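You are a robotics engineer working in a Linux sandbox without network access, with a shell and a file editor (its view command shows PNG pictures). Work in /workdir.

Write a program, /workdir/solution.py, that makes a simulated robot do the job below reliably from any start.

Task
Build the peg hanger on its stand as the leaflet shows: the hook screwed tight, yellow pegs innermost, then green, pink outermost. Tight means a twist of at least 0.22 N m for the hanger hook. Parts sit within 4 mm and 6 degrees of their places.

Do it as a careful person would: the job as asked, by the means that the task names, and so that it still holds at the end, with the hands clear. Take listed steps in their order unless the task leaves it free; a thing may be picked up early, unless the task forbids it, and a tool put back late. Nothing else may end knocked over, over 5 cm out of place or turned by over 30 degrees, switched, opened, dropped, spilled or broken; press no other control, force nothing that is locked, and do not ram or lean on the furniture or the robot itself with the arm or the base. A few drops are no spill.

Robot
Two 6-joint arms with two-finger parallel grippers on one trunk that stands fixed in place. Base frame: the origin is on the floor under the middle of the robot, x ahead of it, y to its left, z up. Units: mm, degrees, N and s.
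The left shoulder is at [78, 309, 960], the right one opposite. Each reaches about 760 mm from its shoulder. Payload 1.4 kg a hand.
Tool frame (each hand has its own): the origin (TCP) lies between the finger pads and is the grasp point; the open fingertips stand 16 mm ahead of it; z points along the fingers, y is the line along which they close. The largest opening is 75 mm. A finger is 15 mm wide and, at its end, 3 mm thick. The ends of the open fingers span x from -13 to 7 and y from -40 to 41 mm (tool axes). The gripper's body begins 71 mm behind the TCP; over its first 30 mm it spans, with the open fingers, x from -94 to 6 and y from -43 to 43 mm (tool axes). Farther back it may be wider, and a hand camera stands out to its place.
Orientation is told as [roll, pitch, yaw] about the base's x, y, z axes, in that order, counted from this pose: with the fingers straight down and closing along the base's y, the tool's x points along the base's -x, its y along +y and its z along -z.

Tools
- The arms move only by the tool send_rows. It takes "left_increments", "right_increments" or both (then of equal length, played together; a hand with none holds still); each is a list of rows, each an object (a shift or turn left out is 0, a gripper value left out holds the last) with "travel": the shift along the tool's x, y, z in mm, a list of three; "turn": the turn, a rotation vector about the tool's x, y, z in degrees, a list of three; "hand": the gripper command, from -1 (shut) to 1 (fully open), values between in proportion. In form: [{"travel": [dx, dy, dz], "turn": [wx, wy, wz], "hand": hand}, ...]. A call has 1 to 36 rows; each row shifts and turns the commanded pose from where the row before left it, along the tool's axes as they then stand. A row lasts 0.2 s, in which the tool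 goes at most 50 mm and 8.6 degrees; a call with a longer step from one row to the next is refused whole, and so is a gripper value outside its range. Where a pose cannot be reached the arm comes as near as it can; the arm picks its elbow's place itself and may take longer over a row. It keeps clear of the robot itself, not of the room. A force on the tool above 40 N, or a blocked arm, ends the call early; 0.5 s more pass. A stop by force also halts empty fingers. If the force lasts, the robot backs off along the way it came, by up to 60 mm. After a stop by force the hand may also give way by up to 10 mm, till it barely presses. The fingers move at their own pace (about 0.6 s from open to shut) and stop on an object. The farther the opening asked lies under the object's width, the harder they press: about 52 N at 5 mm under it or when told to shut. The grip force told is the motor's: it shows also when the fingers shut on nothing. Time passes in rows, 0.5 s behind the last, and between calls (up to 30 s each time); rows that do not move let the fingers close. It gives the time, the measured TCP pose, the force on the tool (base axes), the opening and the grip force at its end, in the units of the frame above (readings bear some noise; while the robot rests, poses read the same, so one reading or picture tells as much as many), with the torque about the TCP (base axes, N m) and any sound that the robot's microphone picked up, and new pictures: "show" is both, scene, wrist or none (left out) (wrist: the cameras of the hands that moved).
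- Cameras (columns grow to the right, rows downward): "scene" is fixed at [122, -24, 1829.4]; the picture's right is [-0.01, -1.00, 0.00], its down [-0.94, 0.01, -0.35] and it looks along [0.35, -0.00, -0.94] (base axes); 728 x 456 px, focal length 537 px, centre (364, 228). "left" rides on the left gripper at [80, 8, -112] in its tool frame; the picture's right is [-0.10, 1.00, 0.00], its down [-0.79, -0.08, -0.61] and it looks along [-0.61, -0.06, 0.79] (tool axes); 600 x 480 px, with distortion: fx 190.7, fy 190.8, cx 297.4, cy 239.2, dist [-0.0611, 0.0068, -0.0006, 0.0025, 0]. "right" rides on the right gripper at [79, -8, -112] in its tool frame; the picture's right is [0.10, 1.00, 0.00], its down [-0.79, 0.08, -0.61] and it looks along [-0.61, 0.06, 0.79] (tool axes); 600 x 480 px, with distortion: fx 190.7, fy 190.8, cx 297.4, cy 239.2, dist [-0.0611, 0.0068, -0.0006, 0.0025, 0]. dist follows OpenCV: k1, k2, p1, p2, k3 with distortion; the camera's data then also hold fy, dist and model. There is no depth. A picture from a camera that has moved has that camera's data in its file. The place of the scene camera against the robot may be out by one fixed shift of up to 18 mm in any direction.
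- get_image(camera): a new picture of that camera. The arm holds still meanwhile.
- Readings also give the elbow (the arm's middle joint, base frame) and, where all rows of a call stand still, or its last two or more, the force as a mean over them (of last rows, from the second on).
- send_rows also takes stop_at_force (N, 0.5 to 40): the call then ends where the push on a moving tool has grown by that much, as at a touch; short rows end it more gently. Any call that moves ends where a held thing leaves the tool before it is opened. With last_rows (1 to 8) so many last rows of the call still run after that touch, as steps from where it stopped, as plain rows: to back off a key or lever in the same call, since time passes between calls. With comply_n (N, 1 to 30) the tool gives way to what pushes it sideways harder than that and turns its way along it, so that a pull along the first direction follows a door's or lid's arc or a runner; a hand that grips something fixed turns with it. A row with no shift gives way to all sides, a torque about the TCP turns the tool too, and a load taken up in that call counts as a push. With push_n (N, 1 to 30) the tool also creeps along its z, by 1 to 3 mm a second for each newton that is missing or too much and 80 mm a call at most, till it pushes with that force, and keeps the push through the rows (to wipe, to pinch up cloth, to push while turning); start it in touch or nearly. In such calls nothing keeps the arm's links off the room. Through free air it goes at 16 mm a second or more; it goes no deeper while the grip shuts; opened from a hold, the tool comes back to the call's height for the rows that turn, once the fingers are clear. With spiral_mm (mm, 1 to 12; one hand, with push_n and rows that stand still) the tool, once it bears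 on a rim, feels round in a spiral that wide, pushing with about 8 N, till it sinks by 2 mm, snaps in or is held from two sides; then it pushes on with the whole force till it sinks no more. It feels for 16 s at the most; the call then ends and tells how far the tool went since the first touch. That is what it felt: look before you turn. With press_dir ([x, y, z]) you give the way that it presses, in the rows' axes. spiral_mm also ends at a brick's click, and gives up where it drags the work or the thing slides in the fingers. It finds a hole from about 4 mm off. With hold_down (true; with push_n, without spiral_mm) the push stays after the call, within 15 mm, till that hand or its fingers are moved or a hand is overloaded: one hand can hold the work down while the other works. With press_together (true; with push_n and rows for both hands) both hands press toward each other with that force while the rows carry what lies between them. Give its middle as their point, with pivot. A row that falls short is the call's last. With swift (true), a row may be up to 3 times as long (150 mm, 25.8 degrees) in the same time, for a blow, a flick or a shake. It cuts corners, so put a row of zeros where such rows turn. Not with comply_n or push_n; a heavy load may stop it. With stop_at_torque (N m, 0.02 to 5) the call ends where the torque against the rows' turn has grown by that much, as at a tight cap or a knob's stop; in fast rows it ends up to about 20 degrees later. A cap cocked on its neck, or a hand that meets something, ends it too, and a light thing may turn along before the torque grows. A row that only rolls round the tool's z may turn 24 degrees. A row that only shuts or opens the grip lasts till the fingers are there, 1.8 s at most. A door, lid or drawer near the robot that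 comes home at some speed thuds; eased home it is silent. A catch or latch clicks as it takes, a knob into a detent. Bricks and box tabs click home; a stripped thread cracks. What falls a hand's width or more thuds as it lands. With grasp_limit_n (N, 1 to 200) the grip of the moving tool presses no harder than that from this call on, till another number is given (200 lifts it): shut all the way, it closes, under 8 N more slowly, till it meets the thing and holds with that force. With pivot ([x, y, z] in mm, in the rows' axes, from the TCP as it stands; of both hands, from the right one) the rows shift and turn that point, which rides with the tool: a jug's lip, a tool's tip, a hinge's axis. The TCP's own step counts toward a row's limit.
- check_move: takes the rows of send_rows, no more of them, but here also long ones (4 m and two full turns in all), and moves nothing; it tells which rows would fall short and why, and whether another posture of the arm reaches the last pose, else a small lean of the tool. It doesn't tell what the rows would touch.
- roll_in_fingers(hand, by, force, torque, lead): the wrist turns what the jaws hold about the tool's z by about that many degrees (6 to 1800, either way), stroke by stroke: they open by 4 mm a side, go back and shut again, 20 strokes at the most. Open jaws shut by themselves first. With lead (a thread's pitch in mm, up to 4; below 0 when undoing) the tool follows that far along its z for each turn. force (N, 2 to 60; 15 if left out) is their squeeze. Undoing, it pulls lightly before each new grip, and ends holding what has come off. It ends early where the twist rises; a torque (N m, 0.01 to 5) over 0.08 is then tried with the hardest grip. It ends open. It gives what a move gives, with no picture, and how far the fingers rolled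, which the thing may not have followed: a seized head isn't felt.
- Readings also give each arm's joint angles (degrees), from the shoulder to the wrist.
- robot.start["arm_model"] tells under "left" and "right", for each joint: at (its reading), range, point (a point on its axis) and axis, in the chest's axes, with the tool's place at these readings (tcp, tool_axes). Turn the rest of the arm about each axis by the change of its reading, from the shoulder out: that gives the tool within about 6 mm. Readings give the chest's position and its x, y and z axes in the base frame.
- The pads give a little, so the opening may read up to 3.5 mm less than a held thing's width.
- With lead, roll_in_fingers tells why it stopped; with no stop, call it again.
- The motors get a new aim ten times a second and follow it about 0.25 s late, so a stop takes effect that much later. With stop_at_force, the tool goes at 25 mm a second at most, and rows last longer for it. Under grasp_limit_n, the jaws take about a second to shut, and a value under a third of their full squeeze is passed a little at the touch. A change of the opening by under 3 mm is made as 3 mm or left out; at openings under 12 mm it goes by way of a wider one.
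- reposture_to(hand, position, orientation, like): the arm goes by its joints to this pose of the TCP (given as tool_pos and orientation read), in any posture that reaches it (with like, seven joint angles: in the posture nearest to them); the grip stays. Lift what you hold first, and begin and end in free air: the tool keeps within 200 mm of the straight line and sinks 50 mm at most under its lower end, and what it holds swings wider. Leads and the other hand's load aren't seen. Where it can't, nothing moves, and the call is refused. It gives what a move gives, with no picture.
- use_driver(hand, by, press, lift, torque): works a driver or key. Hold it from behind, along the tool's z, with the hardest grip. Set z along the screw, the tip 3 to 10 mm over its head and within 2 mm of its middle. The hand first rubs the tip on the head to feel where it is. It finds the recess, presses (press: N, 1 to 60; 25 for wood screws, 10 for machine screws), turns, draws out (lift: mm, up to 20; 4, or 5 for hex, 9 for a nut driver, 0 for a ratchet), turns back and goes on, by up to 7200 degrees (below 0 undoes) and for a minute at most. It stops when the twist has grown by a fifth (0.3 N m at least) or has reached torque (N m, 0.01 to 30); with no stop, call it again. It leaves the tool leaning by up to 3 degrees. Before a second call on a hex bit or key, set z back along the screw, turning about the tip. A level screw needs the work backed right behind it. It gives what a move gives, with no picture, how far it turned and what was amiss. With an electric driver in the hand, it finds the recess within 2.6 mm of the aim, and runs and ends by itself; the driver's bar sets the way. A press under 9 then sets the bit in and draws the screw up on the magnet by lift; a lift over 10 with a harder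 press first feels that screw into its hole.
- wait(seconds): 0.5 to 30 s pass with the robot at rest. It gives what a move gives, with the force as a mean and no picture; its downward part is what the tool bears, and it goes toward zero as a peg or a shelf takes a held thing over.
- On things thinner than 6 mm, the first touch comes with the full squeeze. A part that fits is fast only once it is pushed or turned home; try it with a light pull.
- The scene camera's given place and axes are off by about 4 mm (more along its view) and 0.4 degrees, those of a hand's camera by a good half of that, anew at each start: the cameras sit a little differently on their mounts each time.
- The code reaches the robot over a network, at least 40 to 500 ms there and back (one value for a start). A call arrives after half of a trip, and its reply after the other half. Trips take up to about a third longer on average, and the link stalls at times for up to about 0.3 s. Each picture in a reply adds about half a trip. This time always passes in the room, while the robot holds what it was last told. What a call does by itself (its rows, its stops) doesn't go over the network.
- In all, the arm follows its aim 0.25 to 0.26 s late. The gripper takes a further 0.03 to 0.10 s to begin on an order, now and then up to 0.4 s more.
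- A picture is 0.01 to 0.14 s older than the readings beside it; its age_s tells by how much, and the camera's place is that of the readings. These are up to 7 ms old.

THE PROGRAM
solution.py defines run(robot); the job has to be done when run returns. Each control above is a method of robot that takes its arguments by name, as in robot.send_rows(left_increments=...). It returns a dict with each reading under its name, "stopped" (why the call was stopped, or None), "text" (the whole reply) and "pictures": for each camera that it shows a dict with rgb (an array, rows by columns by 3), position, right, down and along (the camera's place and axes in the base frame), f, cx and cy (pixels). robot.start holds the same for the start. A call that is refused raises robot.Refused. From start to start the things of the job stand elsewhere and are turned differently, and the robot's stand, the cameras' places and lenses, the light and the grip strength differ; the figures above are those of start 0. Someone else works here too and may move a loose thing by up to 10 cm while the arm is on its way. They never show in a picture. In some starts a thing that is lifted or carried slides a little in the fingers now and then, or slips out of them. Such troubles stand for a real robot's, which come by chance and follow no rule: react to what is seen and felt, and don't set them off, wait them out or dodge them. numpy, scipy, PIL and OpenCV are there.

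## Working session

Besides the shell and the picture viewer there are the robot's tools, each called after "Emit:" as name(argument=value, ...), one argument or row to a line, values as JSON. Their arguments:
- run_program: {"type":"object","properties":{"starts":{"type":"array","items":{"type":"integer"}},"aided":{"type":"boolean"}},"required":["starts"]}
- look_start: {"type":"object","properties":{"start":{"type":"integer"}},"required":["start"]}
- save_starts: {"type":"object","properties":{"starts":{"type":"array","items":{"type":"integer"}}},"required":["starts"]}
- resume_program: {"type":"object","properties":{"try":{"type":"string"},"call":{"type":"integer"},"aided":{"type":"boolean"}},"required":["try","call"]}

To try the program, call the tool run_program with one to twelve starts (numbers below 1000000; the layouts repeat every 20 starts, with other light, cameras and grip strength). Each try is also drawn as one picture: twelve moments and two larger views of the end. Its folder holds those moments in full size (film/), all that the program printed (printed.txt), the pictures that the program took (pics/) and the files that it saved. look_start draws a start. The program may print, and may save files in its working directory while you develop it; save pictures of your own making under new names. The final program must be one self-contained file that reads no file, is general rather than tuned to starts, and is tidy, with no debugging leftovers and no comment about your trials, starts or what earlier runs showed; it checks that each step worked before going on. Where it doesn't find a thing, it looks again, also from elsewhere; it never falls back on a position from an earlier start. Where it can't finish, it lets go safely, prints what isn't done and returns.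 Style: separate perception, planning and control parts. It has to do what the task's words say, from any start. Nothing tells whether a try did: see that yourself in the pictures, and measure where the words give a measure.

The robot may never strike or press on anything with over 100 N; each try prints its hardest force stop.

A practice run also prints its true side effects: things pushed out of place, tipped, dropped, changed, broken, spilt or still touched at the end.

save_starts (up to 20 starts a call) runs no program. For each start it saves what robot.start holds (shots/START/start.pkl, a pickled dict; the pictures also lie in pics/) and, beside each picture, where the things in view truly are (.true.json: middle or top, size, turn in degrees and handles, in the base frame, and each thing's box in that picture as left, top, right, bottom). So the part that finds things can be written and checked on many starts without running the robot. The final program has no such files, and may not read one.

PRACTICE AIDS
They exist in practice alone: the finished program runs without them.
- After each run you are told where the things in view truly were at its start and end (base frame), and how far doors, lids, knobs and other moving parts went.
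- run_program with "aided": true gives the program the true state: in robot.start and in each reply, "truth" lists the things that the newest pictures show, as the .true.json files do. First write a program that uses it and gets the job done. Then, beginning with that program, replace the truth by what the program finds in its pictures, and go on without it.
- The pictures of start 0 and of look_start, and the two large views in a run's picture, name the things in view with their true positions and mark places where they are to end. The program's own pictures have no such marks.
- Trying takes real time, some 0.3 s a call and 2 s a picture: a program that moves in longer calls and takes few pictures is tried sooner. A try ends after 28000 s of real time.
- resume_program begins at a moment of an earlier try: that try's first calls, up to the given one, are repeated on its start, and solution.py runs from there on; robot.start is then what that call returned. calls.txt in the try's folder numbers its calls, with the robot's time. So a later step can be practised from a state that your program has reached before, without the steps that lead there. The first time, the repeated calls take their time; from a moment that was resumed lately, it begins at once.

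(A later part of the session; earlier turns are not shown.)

Emit:
run_program(
  starts=[122,118,2038,2040,2087,2000,2017,2079,2059,2069,2003,2096],
)

```text
start 122: the program ran to its end; ended at 2623 s after 858 calls; force stops 0; side effects: none; picture: runs/041_start122/film.png
truly, at the start (base frame, mm): hanger hub middle [744.0, 202.0, 765.0], turned -117.0 degrees; hanger arm middle [415.0, 226.0, 761.0], turned -90.0 degrees; hanger arm middle [465.0, 226.0, 761.0], turned -90.0 degrees; hanger arm middle [515.0, 226.0, 761.0], turned -90.0 degrees; hanger arm middle [565.0, 226.0, 761.0], turned -90.0 degrees; hanging peg middle [510.0, -369.0, 797.0], turned -90.0 degrees; hanging peg middle [460.0, -231.0, 797.0], turned -90.0 degrees; hanging peg middle [460.0, -369.0, 797.0], turned -90.0 degrees; hanging peg middle [560.0, -369.0, 797.0], turned -90.0 degrees; hanging peg middle [460.0, -323.0, 797.0], turned -90.0 degrees; hanging peg middle [510.0, -277.0, 797.0], turned -90.0 degrees; hanging peg middle [560.0, -231.0, 797.0], turned -90.0 degrees; hanging peg middle [510.0, -231.0, 797.0], turned -90.0 degrees; hanging peg middle [560.0, -277.0, 797.0], turned -90.0 degrees; hanging peg middle [560.0, -323.0, 797.0], turned -90.0 degrees; hanging peg middle [460.0, -277.0, 797.0], turned -90.0 degrees
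truly, at the end (base frame, mm): hanger hub middle [535.0, 0.0, 850.0], turned -134.0 degrees; hanger arm middle [474.0, -63.0, 848.0], turned -134.0 degrees; hanger arm middle [597.0, 63.0, 848.0], turned 46.0 degrees; hanger arm middle [600.0, -60.0, 848.0], turned -43.0 degrees; hanger arm middle [472.0, 61.0, 848.0], turned 136.0 degrees; hanging peg middle [586.0, -47.0, 830.0], turned -104.0 degrees; hanging peg middle [583.0, 48.0, 830.0], turned -88.0 degrees; hanging peg middle [486.0, 47.0, 830.0], turned -77.0 degrees; hanging peg middle [489.0, -49.0, 830.0], turned -103.0 degrees; hanging peg middle [457.0, 75.0, 830.0], turned -84.0 degrees; hanging peg middle [614.0, -74.0, 830.0], turned -95.0 degrees; hanging peg middle [461.0, -78.0, 830.0], turned -56.0 degrees; hanging peg middle [611.0, 78.0, 830.0], turned -118.0 degrees; hanging peg middle [433.0, -107.0, 830.0], turned -134.0 degrees; hanging peg middle [644.0, -101.0, 830.0], turned -90.0 degrees; hanging peg middle [639.0, 107.0, 830.0], turned -90.0 degrees

start 118: the program ran to its end; ended at 2148 s after 790 calls; force stops 0; side effects: none; picture: runs/041_start118/film.png
truly, at the start (base frame, mm): hanger hub middle [626.0, 252.0, 765.0], turned -76.0 degrees; hanger arm middle [393.0, 287.0, 761.0], turned -108.0 degrees; hanger arm middle [440.0, 271.0, 761.0], turned -108.0 degrees; hanger arm middle [488.0, 255.0, 761.0], turned -108.0 degrees; hanger arm middle [535.0, 240.0, 761.0], turned -108.0 degrees; hanging peg middle [510.0, -369.0, 797.0], turned -90.0 degrees; hanging peg middle [460.0, -231.0, 797.0], turned -90.0 degrees; hanging peg middle [460.0, -369.0, 797.0], turned -90.0 degrees; hanging peg middle [560.0, -369.0, 797.0], turned -90.0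 degrees; hanging peg middle [460.0, -323.0, 797.0], turned -90.0 degrees; hanging peg middle [510.0, -277.0, 797.0], turned -90.0 degrees; hanging peg middle [560.0, -231.0, 797.0], turned -90.0 degrees; hanging peg middle [510.0, -231.0, 797.0], turned -90.0 degrees; hanging peg middle [560.0, -277.0, 797.0], turned -90.0 degrees; hanging peg middle [560.0, -323.0, 797.0], turned -90.0 degrees; hanging peg middle [460.0, -277.0, 797.0], turned -90.0 degrees
truly, at the end (base frame, mm): hanger hub middle [535.0, 0.0, 850.0], turned -134.0 degrees; hanger arm middle [598.0, -62.0, 848.0], turned -45.0 degrees; hanger arm middle [597.0, 63.0, 848.0], turned 46.0 degrees; hanger arm middle [474.0, -63.0, 848.0], turned -134.0 degrees; hanger arm middle [472.0, 61.0, 848.0], turned 136.0 degrees; hanging peg middle [584.0, -48.0, 830.0], turned -102.0 degrees; hanging peg middle [583.0, 49.0, 830.0], turned -93.0 degrees; hanging peg middle [487.0, 48.0, 830.0], turned -76.0 degrees; hanging peg middle [488.0, -48.0, 830.0], turned -48.0 degrees; hanging peg middle [612.0, -76.0, 830.0], turned -14.0 degrees; hanging peg middle [458.0, 76.0, 830.0], turned -74.0 degrees; hanging peg middle [460.0, -77.0, 830.0], turned -45.0 degrees; hanging peg middle [611.0, 78.0, 830.0], turned -105.0 degrees; hanging peg middle [641.0, -104.0, 830.0], turned -87.0 degrees; hanging peg middle [432.0, -106.0, 830.0], turned -138.0 degrees; hanging peg middle [639.0, 107.0, 830.0], turned -104.0 degrees

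start 2038: the program ran to its end; ended at 2290 s after 603 calls; force stops 0; side effects: sock hook on the floor; picture: runs/041_start2038/film.png
truly, at the start (base frame, mm): hanger hub middle [626.0, 252.0, 765.0], turned -76.0 degrees; hanger arm middle [393.0, 287.0, 761.0], turned -108.0 degrees; hanger arm middle [440.0, 271.0, 761.0], turned -108.0 degrees; hanger arm middle [488.0, 255.0, 761.0], turned -108.0 degrees; hanger arm middle [535.0, 240.0, 761.0], turned -108.0 degrees; hanging peg middle [510.0, -369.0, 797.0], turned -90.0 degrees; hanging peg middle [460.0, -231.0, 797.0], turned -90.0 degrees; hanging peg middle [460.0, -369.0, 797.0], turned -90.0 degrees; hanging peg middle [560.0, -369.0, 797.0], turned -90.0 degrees; hanging peg middle [460.0, -323.0, 797.0], turned -90.0 degrees; hanging peg middle [510.0, -277.0, 797.0], turned -90.0 degrees; hanging peg middle [510.0, -231.0, 797.0], turned -90.0 degrees; hanging peg middle [560.0, -277.0, 797.0], turned -90.0 degrees; hanging peg middle [560.0, -323.0, 797.0], turned -90.0 degrees; hanging peg middle [460.0, -277.0, 797.0], turned -90.0 degrees; hanging peg middle [510.0, -323.0, 797.0], turned -90.0 degrees
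truly, at the end (base frame, mm): hanger hub middle [535.0, 0.0, 850.0], turned -136.0 degrees; hanger arm middle [596.0, -62.0, 846.0], turned -46.0 degrees; hanger arm middle [597.0, 62.0, 846.0], turned 44.0 degrees; hanger arm middle [473.0, 63.0, 846.0], turned 134.0 degrees; hanger arm middle [472.0, -61.0, 846.0], turned -136.0 degrees; hanging peg middle [510.0, -369.0, 797.0], turned -90.0 degrees; hanging peg middle [460.0, -231.0, 797.0], turned -90.0 degrees; hanging peg middle [460.0, -369.0, 797.0], turned -90.0 degrees; hanging peg middle [560.0, -369.0, 797.0], turned -90.0 degrees; hanging peg middle [460.0, -323.0, 797.0], turned -90.0 degrees; hanging peg middle [510.0, -277.0, 797.0], turned -90.0 degrees; hanging peg middle [560.0, -231.0, 797.0], turned -90.0 degrees; hanging peg middle [510.0, -231.0, 797.0], turned -90.0 degrees; hanging peg middle [560.0, -277.0, 797.0], turned -90.0 degrees; hanging peg middle [560.0, -323.0, 797.0], turned -90.0 degrees; hanging peg middle [460.0, -277.0, 797.0], turned -90.0 degrees
Cannot put the hook on the hub: no way to bring the white hook to its place.
Not done: put the hook on the hub
Not done: screw the hook tight
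Not done: hang the yellow pegs
Not done: hang the green pegs
Not done: hang the pink pegs

start 2040: the program ran to its end; ended at 2183 s after 804 calls; force stops 0; side effects: none; picture: runs/041_start2040/film.png
truly, at the start (base frame, mm): hanger hub middle [551.0, 158.0, 765.0], turned -94.0 degrees; hanger arm middle [414.0, 295.0, 761.0], turned -74.0 degrees; hanger arm middle [462.0, 308.0, 761.0], turned -74.0 degrees; hanger arm middle [510.0, 322.0, 761.0], turned -74.0 degrees; hanger arm middle [558.0, 336.0, 761.0], turned -74.0 degrees; hanging peg middle [510.0, -369.0, 797.0], turned -90.0 degrees; hanging peg middle [460.0, -231.0, 797.0], turned -90.0 degrees; hanging peg middle [460.0, -369.0, 797.0], turned -90.0 degrees; hanging peg middle [560.0, -369.0, 797.0], turned -90.0 degrees; hanging peg middle [460.0, -323.0, 797.0], turned -90.0 degrees; hanging peg middle [510.0, -277.0, 797.0], turned -90.0 degrees; hanging peg middle [560.0, -231.0, 797.0], turned -90.0 degrees; hanging peg middle [510.0, -231.0, 797.0], turned -90.0 degrees; hanging peg middle [560.0, -277.0, 797.0], turned -90.0 degrees; hanging peg middle [560.0, -323.0, 797.0], turned -90.0 degrees; hanging peg middle [460.0, -277.0, 797.0], turned -90.0 degrees
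truly, at the end (base frame, mm): hanger hub middle [535.0, 0.0, 850.0], turned -133.0 degrees; hanger arm middle [471.0, 60.0, 848.0], turned 137.0 degrees; hanger arm middle [596.0, 63.0, 848.0], turned 46.0 degrees; hanger arm middle [599.0, -61.0, 848.0], turned -44.0 degrees; hanger arm middle [474.0, -64.0, 848.0], turned -133.0 degrees; hanging peg middle [584.0, -47.0, 830.0], turned -74.0 degrees; hanging peg middle [582.0, 49.0, 830.0], turned -86.0 degrees; hanging peg middle [485.0, 46.0, 830.0], turned -99.0 degrees; hanging peg middle [488.0, -49.0, 830.0], turned -92.0 degrees; hanging peg middle [613.0, -75.0, 830.0], turned -58.0 degrees; hanging peg middle [456.0, 74.0, 830.0], turned -105.0 degrees; hanging peg middle [460.0, -78.0, 830.0], turned -64.0 degrees; hanging peg middle [610.0, 78.0, 830.0], turned -98.0 degrees; hanging peg middle [433.0, -108.0, 830.0], turned -135.0 degrees; hanging peg middle [643.0, -102.0, 830.0], turned -124.0 degrees; hanging peg middle [637.0, 107.0, 830.0], turned -106.0 degrees

start 2087: the program ran to its end; ended at 2310 s after 856 calls; force stops 0; side effects: none; picture: runs/041_start2087/film.png
truly, at the start (base frame, mm): hanger hub middle [668.0, 192.0, 765.0], turned -52.0 degrees; hanger arm middle [408.0, 336.0, 761.0], turned -118.0 degrees; hanger arm middle [452.0, 312.0, 761.0], turned -118.0 degrees; hanger arm middle [496.0, 288.0, 761.0], turned -118.0 degrees; hanger arm middle [540.0, 265.0, 761.0], turned -118.0 degrees; hanging peg middle [510.0, -369.0, 797.0], turned -90.0 degrees; hanging peg middle [460.0, -231.0, 797.0], turned -90.0 degrees; hanging peg middle [460.0, -369.0, 797.0], turned -90.0 degrees; hanging peg middle [560.0, -369.0, 797.0], turned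 -90.0 degrees; hanging peg middle [460.0, -323.0, 797.0], turned -90.0 degrees; hanging peg middle [510.0, -277.0, 797.0], turned -90.0 degrees; hanging peg middle [560.0, -231.0, 797.0], turned -90.0 degrees; hanging peg middle [510.0, -231.0, 797.0], turned -90.0 degrees; hanging peg middle [560.0, -277.0, 797.0], turned -90.0 degrees; hanging peg middle [560.0, -323.0, 797.0], turned -90.0 degrees; hanging peg middle [460.0, -277.0, 797.0], turned -90.0 degrees
truly, at the end (base frame, mm): hanger hub middle [535.0, 0.0, 850.0], turned -136.0 degrees; hanger arm middle [596.0, -63.0, 848.0], turned -46.0 degrees; hanger arm middle [473.0, 62.0, 848.0], turned 135.0 degrees; hanger arm middle [598.0, 61.0, 848.0], turned 44.0 degrees; hanger arm middle [472.0, -62.0, 848.0], turned -136.0 degrees; hanging peg middle [582.0, -50.0, 830.0], turned -64.0 degrees; hanging peg middle [585.0, 47.0, 830.0], turned -93.0 degrees; hanging peg middle [487.0, 48.0, 830.0], turned -92.0 degrees; hanging peg middle [486.0, -47.0, 830.0], turned -98.0 degrees; hanging peg middle [458.0, -76.0, 830.0], turned -60.0 degrees; hanging peg middle [459.0, 77.0, 830.0], turned -92.0 degrees; hanging peg middle [610.0, -78.0, 830.0], turned -96.0 degrees; hanging peg middle [613.0, 75.0, 830.0], turned -116.0 degrees; hanging peg middle [429.0, -104.0, 830.0], turned -122.0 degrees; hanging peg middle [638.0, -106.0, 830.0], turned -104.0 degrees; hanging peg middle [641.0, 104.0, 830.0], turned -106.0 degrees

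start 2000: the program ran to its end; ended at 2227 s after 750 calls; force stops 0; side effects: none; picture: runs/041_start2000/film.png
truly, at the start (base frame, mm): hanger hub middle [551.0, 158.0, 765.0], turned -94.0 degrees; hanger arm middle [414.0, 295.0, 761.0], turned -74.0 degrees; hanger arm middle [462.0, 308.0, 761.0], turned -74.0 degrees; hanger arm middle [510.0, 322.0, 761.0], turned -74.0 degrees; hanger arm middle [558.0, 336.0, 761.0], turned -74.0 degrees; hanging peg middle [510.0, -369.0, 797.0], turned -90.0 degrees; hanging peg middle [460.0, -231.0, 797.0], turned -90.0 degrees; hanging peg middle [460.0, -369.0, 797.0], turned -90.0 degrees; hanging peg middle [560.0, -369.0, 797.0], turned -90.0 degrees; hanging peg middle [460.0, -323.0, 797.0], turned -90.0 degrees; hanging peg middle [510.0, -277.0, 797.0], turned -90.0 degrees; hanging peg middle [560.0, -231.0, 797.0], turned -90.0 degrees; hanging peg middle [510.0, -231.0, 797.0], turned -90.0 degrees; hanging peg middle [560.0, -277.0, 797.0], turned -90.0 degrees; hanging peg middle [560.0, -323.0, 797.0], turned -90.0 degrees; hanging peg middle [460.0, -277.0, 797.0], turned -90.0 degrees
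truly, at the end (base frame, mm): hanger hub middle [535.0, 0.0, 850.0], turned -135.0 degrees; hanger arm middle [473.0, 62.0, 848.0], turned 135.0 degrees; hanger arm middle [598.0, 61.0, 848.0], turned 44.0 degrees; hanger arm middle [596.0, -63.0, 848.0], turned -45.0 degrees; hanger arm middle [472.0, -61.0, 848.0], turned -135.0 degrees; hanging peg middle [487.0, 49.0, 830.0], turned -59.0 degrees; hanging peg middle [583.0, 47.0, 830.0], turned -91.0 degrees; hanging peg middle [486.0, -47.0, 830.0], turned -10.0 degrees; hanging peg middle [583.0, -49.0, 830.0], turned -45.0 degrees; hanging peg middle [458.0, -75.0, 830.0], turned -88.0 degrees; hanging peg middle [610.0, -77.0, 830.0], turned -80.0 degrees; hanging peg middle [459.0, 77.0, 830.0], turned -106.0 degrees; hanging peg middle [612.0, 75.0, 830.0], turned -51.0 degrees; hanging peg middle [430.0, 105.0, 830.0], turned -79.0 degrees; hanging peg middle [638.0, -106.0, 830.0], turned -137.0 degrees; hanging peg middle [641.0, 103.0, 830.0], turned -92.0 degrees

start 2017: the program ran to its end; ended at 2094 s after 778 calls; force stops 0; side effects: none; picture: runs/041_start2017/film.png
truly, at the start (base frame, mm): hanger hub middle [782.0, 181.0, 765.0], turned -89.0 degrees; hanger arm middle [372.0, 231.0, 761.0], turned -111.0 degrees; hanger arm middle [418.0, 213.0, 761.0], turned -111.0 degrees; hanger arm middle [465.0, 195.0, 761.0], turned -111.0 degrees; hanger arm middle [512.0, 177.0, 761.0], turned -111.0 degrees; hanging peg middle [510.0, -369.0, 797.0], turned -90.0 degrees; hanging peg middle [460.0, -231.0, 797.0], turned -90.0 degrees; hanging peg middle [460.0, -369.0, 797.0], turned -90.0 degrees; hanging peg middle [560.0, -369.0, 797.0], turned -90.0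 degrees; hanging peg middle [460.0, -323.0, 797.0], turned -90.0 degrees; hanging peg middle [510.0, -277.0, 797.0], turned -90.0 degrees; hanging peg middle [560.0, -231.0, 797.0], turned -90.0 degrees; hanging peg middle [510.0, -231.0, 797.0], turned -90.0 degrees; hanging peg middle [560.0, -277.0, 797.0], turned -90.0 degrees; hanging peg middle [560.0, -323.0, 797.0], turned -90.0 degrees; hanging peg middle [460.0, -277.0, 797.0], turned -90.0 degrees
truly, at the end (base frame, mm): hanger hub middle [535.0, 0.0, 850.0], turned -135.0 degrees; hanger arm middle [473.0, -62.0, 848.0], turned -135.0 degrees; hanger arm middle [472.0, 61.0, 848.0], turned 136.0 degrees; hanger arm middle [597.0, 62.0, 848.0], turned 45.0 degrees; hanger arm middle [596.0, -62.0, 848.0], turned -45.0 degrees; hanging peg middle [582.0, -49.0, 830.0], turned -105.0 degrees; hanging peg middle [583.0, 48.0, 830.0], turned -93.0 degrees; hanging peg middle [485.0, 47.0, 830.0], turned -21.0 degrees; hanging peg middle [487.0, -48.0, 830.0], turned -106.0 degrees; hanging peg middle [458.0, -77.0, 830.0], turned -150.0 degrees; hanging peg middle [457.0, 75.0, 830.0], turned -26.0 degrees; hanging peg middle [611.0, -77.0, 830.0], turned -110.0 degrees; hanging peg middle [611.0, 76.0, 830.0], turned -121.0 degrees; hanging peg middle [638.0, -105.0, 830.0], turned -96.0 degrees; hanging peg middle [428.0, 103.0, 830.0], turned -119.0 degrees; hanging peg middle [640.0, 105.0, 830.0], turned -89.0 degrees

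start 2079: the program ran to its end; ended at 2201 s after 762 calls; force stops 0; side effects: none; picture: runs/041_start2079/film.png
truly, at the start (base frame, mm): hanger hub middle [692.0, 205.0, 765.0], turned -109.0 degrees; hanger arm middle [409.0, 189.0, 761.0], turned -51.0 degrees; hanger arm middle [448.0, 220.0, 761.0], turned -51.0 degrees; hanger arm middle [486.0, 252.0, 761.0], turned -51.0 degrees; hanger arm middle [525.0, 284.0, 761.0], turned -51.0 degrees; hanging peg middle [510.0, -369.0, 797.0], turned -90.0 degrees; hanging peg middle [460.0, -231.0, 797.0], turned -90.0 degrees; hanging peg middle [460.0, -369.0, 797.0], turned -90.0 degrees; hanging peg middle [560.0, -369.0, 797.0], turned -90.0 degrees; hanging peg middle [460.0, -323.0, 797.0], turned -90.0 degrees; hanging peg middle [510.0, -277.0, 797.0], turned -90.0 degrees; hanging peg middle [560.0, -231.0, 797.0], turned -90.0 degrees; hanging peg middle [510.0, -231.0, 797.0], turned -90.0 degrees; hanging peg middle [560.0, -277.0, 797.0], turned -90.0 degrees; hanging peg middle [560.0, -323.0, 797.0], turned -90.0 degrees; hanging peg middle [460.0, -277.0, 797.0], turned -90.0 degrees
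truly, at the end (base frame, mm): hanger hub middle [535.0, 0.0, 850.0], turned -135.0 degrees; hanger arm middle [472.0, -62.0, 848.0], turned -135.0 degrees; hanger arm middle [597.0, 62.0, 848.0], turned 45.0 degrees; hanger arm middle [599.0, -60.0, 848.0], turned -43.0 degrees; hanger arm middle [472.0, 62.0, 848.0], turned 136.0 degrees; hanging peg middle [584.0, -46.0, 830.0], turned -88.0 degrees; hanging peg middle [583.0, 48.0, 830.0], turned -90.0 degrees; hanging peg middle [486.0, 47.0, 830.0], turned -123.0 degrees; hanging peg middle [486.0, -48.0, 830.0], turned -108.0 degrees; hanging peg middle [457.0, 75.0, 830.0], turned -91.0 degrees; hanging peg middle [458.0, -76.0, 830.0], turned -136.0 degrees; hanging peg middle [613.0, -74.0, 830.0], turned -73.0 degrees; hanging peg middle [611.0, 76.0, 830.0], turned -119.0 degrees; hanging peg middle [429.0, 104.0, 830.0], turned -72.0 degrees; hanging peg middle [642.0, -101.0, 830.0], turned -103.0 degrees; hanging peg middle [639.0, 105.0, 830.0], turned -89.0 degrees

start 2059: the program ran to its end; ended at 2204 s after 752 calls; force stops 0; side effects: none; picture: runs/041_start2059/film.png
truly, at the start (base frame, mm): hanger hub middle [692.0, 205.0, 765.0], turned -109.0 degrees; hanger arm middle [409.0, 189.0, 761.0], turned -51.0 degrees; hanger arm middle [448.0, 220.0, 761.0], turned -51.0 degrees; hanger arm middle [486.0, 252.0, 761.0], turned -51.0 degrees; hanger arm middle [525.0, 284.0, 761.0], turned -51.0 degrees; hanging peg middle [510.0, -369.0, 797.0], turned -90.0 degrees; hanging peg middle [460.0, -231.0, 797.0], turned -90.0 degrees; hanging peg middle [460.0, -369.0, 797.0], turned -90.0 degrees; hanging peg middle [560.0, -369.0, 797.0], turned -90.0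 degrees; hanging peg middle [460.0, -323.0, 797.0], turned -90.0 degrees; hanging peg middle [510.0, -277.0, 797.0], turned -90.0 degrees; hanging peg middle [560.0, -231.0, 797.0], turned -90.0 degrees; hanging peg middle [510.0, -231.0, 797.0], turned -90.0 degrees; hanging peg middle [560.0, -277.0, 797.0], turned -90.0 degrees; hanging peg middle [560.0, -323.0, 797.0], turned -90.0 degrees; hanging peg middle [460.0, -277.0, 797.0], turned -90.0 degrees
truly, at the end (base frame, mm): hanger hub middle [535.0, 0.0, 850.0], turned -134.0 degrees; hanger arm middle [596.0, 63.0, 848.0], turned 46.0 degrees; hanger arm middle [474.0, -63.0, 848.0], turned -134.0 degrees; hanger arm middle [598.0, -62.0, 848.0], turned -45.0 degrees; hanger arm middle [471.0, 60.0, 848.0], turned 137.0 degrees; hanging peg middle [584.0, -48.0, 830.0], turned -80.0 degrees; hanging peg middle [583.0, 49.0, 830.0], turned -92.0 degrees; hanging peg middle [485.0, 47.0, 830.0], turned -73.0 degrees; hanging peg middle [488.0, -49.0, 830.0], turned -33.0 degrees; hanging peg middle [460.0, -77.0, 830.0], turned -87.0 degrees; hanging peg middle [457.0, 73.0, 830.0], turned -104.0 degrees; hanging peg middle [612.0, -77.0, 830.0], turned -49.0 degrees; hanging peg middle [610.0, 77.0, 830.0], turned -95.0 degrees; hanging peg middle [433.0, -107.0, 830.0], turned -135.0 degrees; hanging peg middle [640.0, -104.0, 830.0], turned -99.0 degrees; hanging peg middle [638.0, 106.0, 830.0], turned -90.0 degrees

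start 2069: the program ran to its end; ended at 2223 s after 784 calls; force stops 0; side effects: none; picture: runs/041_start2069/film.png
truly, at the start (base frame, mm): hanger hub middle [718.0, 238.0, 765.0], turned -112.0 degrees; hanger arm middle [402.0, 309.0, 761.0], turned -117.0 degrees; hanger arm middle [446.0, 286.0, 761.0], turned -117.0 degrees; hanger arm middle [491.0, 263.0, 761.0], turned -117.0 degrees; hanger arm middle [535.0, 240.0, 761.0], turned -117.0 degrees; hanging peg middle [510.0, -369.0, 797.0], turned -90.0 degrees; hanging peg middle [460.0, -231.0, 797.0], turned -90.0 degrees; hanging peg middle [460.0, -369.0, 797.0], turned -90.0 degrees; hanging peg middle [560.0, -369.0, 797.0], turned -90.0 degrees; hanging peg middle [460.0, -323.0, 797.0], turned -90.0 degrees; hanging peg middle [510.0, -277.0, 797.0], turned -90.0 degrees; hanging peg middle [560.0, -231.0, 797.0], turned -90.0 degrees; hanging peg middle [510.0, -231.0, 797.0], turned -90.0 degrees; hanging peg middle [560.0, -277.0, 797.0], turned -90.0 degrees; hanging peg middle [560.0, -323.0, 797.0], turned -90.0 degrees; hanging peg middle [460.0, -277.0, 797.0], turned -90.0 degrees
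truly, at the end (base frame, mm): hanger hub middle [535.0, 0.0, 850.0], turned -135.0 degrees; hanger arm middle [598.0, -61.0, 848.0], turned -43.0 degrees; hanger arm middle [472.0, -62.0, 848.0], turned -135.0 degrees; hanger arm middle [472.0, 61.0, 848.0], turned 136.0 degrees; hanger arm middle [597.0, 62.0, 848.0], turned 45.0 degrees; hanging peg middle [584.0, -47.0, 830.0], turned -74.0 degrees; hanging peg middle [583.0, 49.0, 830.0], turned -87.0 degrees; hanging peg middle [485.0, 48.0, 830.0], turned -71.0 degrees; hanging peg middle [487.0, -47.0, 830.0], turned -94.0 degrees; hanging peg middle [458.0, -76.0, 830.0], turned -59.0 degrees; hanging peg middle [458.0, 76.0, 830.0], turned -26.0 degrees; hanging peg middle [613.0, -75.0, 830.0], turned -86.0 degrees; hanging peg middle [611.0, 77.0, 830.0], turned -106.0 degrees; hanging peg middle [642.0, -102.0, 830.0], turned -72.0 degrees; hanging peg middle [430.0, -104.0, 830.0], turned -136.0 degrees; hanging peg middle [639.0, 105.0, 830.0], turned -105.0 degrees

start 2003: the program ran to its end; ended at 2252 s after 822 calls; force stops 0; side effects: none; picture: runs/041_start2003/film.png
truly, at the start (base frame, mm): hanger hub middle [666.0, 200.0, 765.0], turned -71.0 degrees; hanger arm middle [395.0, 251.0, 761.0], turned -81.0 degrees; hanger arm middle [444.0, 259.0, 761.0], turned -81.0 degrees; hanger arm middle [494.0, 266.0, 761.0], turned -81.0 degrees; hanger arm middle [543.0, 274.0, 761.0], turned -81.0 degrees; hanging peg middle [510.0, -369.0, 797.0], turned -90.0 degrees; hanging peg middle [460.0, -231.0, 797.0], turned -90.0 degrees; hanging peg middle [460.0, -369.0, 797.0], turned -90.0 degrees; hanging peg middle [560.0, -369.0, 797.0], turned -90.0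 degrees; hanging peg middle [460.0, -323.0, 797.0], turned -90.0 degrees; hanging peg middle [510.0, -277.0, 797.0], turned -90.0 degrees; hanging peg middle [560.0, -231.0, 797.0], turned -90.0 degrees; hanging peg middle [510.0, -231.0, 797.0], turned -90.0 degrees; hanging peg middle [560.0, -277.0, 797.0], turned -90.0 degrees; hanging peg middle [560.0, -323.0, 797.0], turned -90.0 degrees; hanging peg middle [460.0, -277.0, 797.0], turned -90.0 degrees
truly, at the end (base frame, mm): hanger hub middle [535.0, 0.0, 850.0], turned -135.0 degrees; hanger arm middle [472.0, 62.0, 848.0], turned 135.0 degrees; hanger arm middle [596.0, 63.0, 848.0], turned 46.0 degrees; hanger arm middle [598.0, -61.0, 848.0], turned -44.0 degrees; hanger arm middle [472.0, -62.0, 848.0], turned -135.0 degrees; hanging peg middle [584.0, -48.0, 830.0], turned -105.0 degrees; hanging peg middle [582.0, 48.0, 830.0], turned -88.0 degrees; hanging peg middle [486.0, -48.0, 830.0], turned -70.0 degrees; hanging peg middle [486.0, 48.0, 830.0], turned -121.0 degrees; hanging peg middle [458.0, -77.0, 830.0], turned -89.0 degrees; hanging peg middle [458.0, 77.0, 830.0], turned -65.0 degrees; hanging peg middle [612.0, -75.0, 830.0], turned -44.0 degrees; hanging peg middle [611.0, 78.0, 830.0], turned -104.0 degrees; hanging peg middle [641.0, -104.0, 830.0], turned -44.0 degrees; hanging peg middle [429.0, -105.0, 830.0], turned -11.0 degrees; hanging peg middle [638.0, 106.0, 830.0], turned -105.0 degrees

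start 2096: the program ran to its end; ended at 1187 s after 389 calls; force stops 0; side effects: none; picture: runs/041_start2096/film.png
truly, at the start (base frame, mm): hanger hub middle [549.0, 135.0, 765.0], turned -90.0 degrees; hanger arm middle [404.0, 348.0, 761.0], turned -110.0 degrees; hanger arm middle [451.0, 331.0, 761.0], turned -110.0 degrees; hanger arm middle [499.0, 315.0, 761.0], turned -110.0 degrees; hanger arm middle [546.0, 298.0, 761.0], turned -110.0 degrees; hanging peg middle [510.0, -369.0, 797.0], turned -90.0 degrees; hanging peg middle [460.0, -231.0, 797.0], turned -90.0 degrees; hanging peg middle [460.0, -369.0, 797.0], turned -90.0 degrees; hanging peg middle [560.0, -369.0, 797.0], turned -90.0 degrees; hanging peg middle [460.0, -323.0, 797.0], turned -90.0 degrees; hanging peg middle [510.0, -277.0, 797.0], turned -90.0 degrees; hanging peg middle [560.0, -231.0, 797.0], turned -90.0 degrees; hanging peg middle [510.0, -231.0, 797.0], turned -90.0 degrees; hanging peg middle [560.0, -277.0, 797.0], turned -90.0 degrees; hanging peg middle [560.0, -323.0, 797.0], turned -90.0 degrees; hanging peg middle [460.0, -277.0, 797.0], turned -90.0 degrees
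truly, at the end (base frame, mm): hanger hub middle [535.0, 0.0, 850.0], turned -135.0 degrees; hanger arm middle [597.0, -62.0, 846.0], turned -45.0 degrees; hanger arm middle [473.0, 63.0, 846.0], turned 135.0 degrees; hanger arm middle [597.0, 62.0, 846.0], turned 45.0 degrees; hanger arm middle [473.0, -62.0, 846.0], turned -135.0 degrees; hanging peg middle [510.0, -369.0, 797.0], turned -90.0 degrees; hanging peg middle [460.0, -231.0, 797.0], turned -90.0 degrees; hanging peg middle [460.0, -369.0, 797.0], turned -90.0 degrees; hanging peg middle [560.0, -369.0, 797.0], turned -90.0 degrees; hanging peg middle [460.0, -323.0, 797.0], turned -90.0 degrees; hanging peg middle [510.0, -277.0, 797.0], turned -90.0 degrees; hanging peg middle [560.0, -231.0, 797.0], turned -90.0 degrees; hanging peg middle [510.0, -231.0, 797.0], turned -90.0 degrees; hanging peg middle [560.0, -277.0, 797.0], turned -90.0 degrees; hanging peg middle [560.0, -323.0, 797.0], turned -90.0 degrees; hanging peg middle [460.0, -277.0, 797.0], turned -90.0 degrees
Cannot put the hook on the hub: the white hook is not where it was.
Not done: put the hook on the hub
Not done: screw the hook tight
Not done: hang the yellow pegs
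Not done: hang the green pegs
Not done: hang the pink pegs
```

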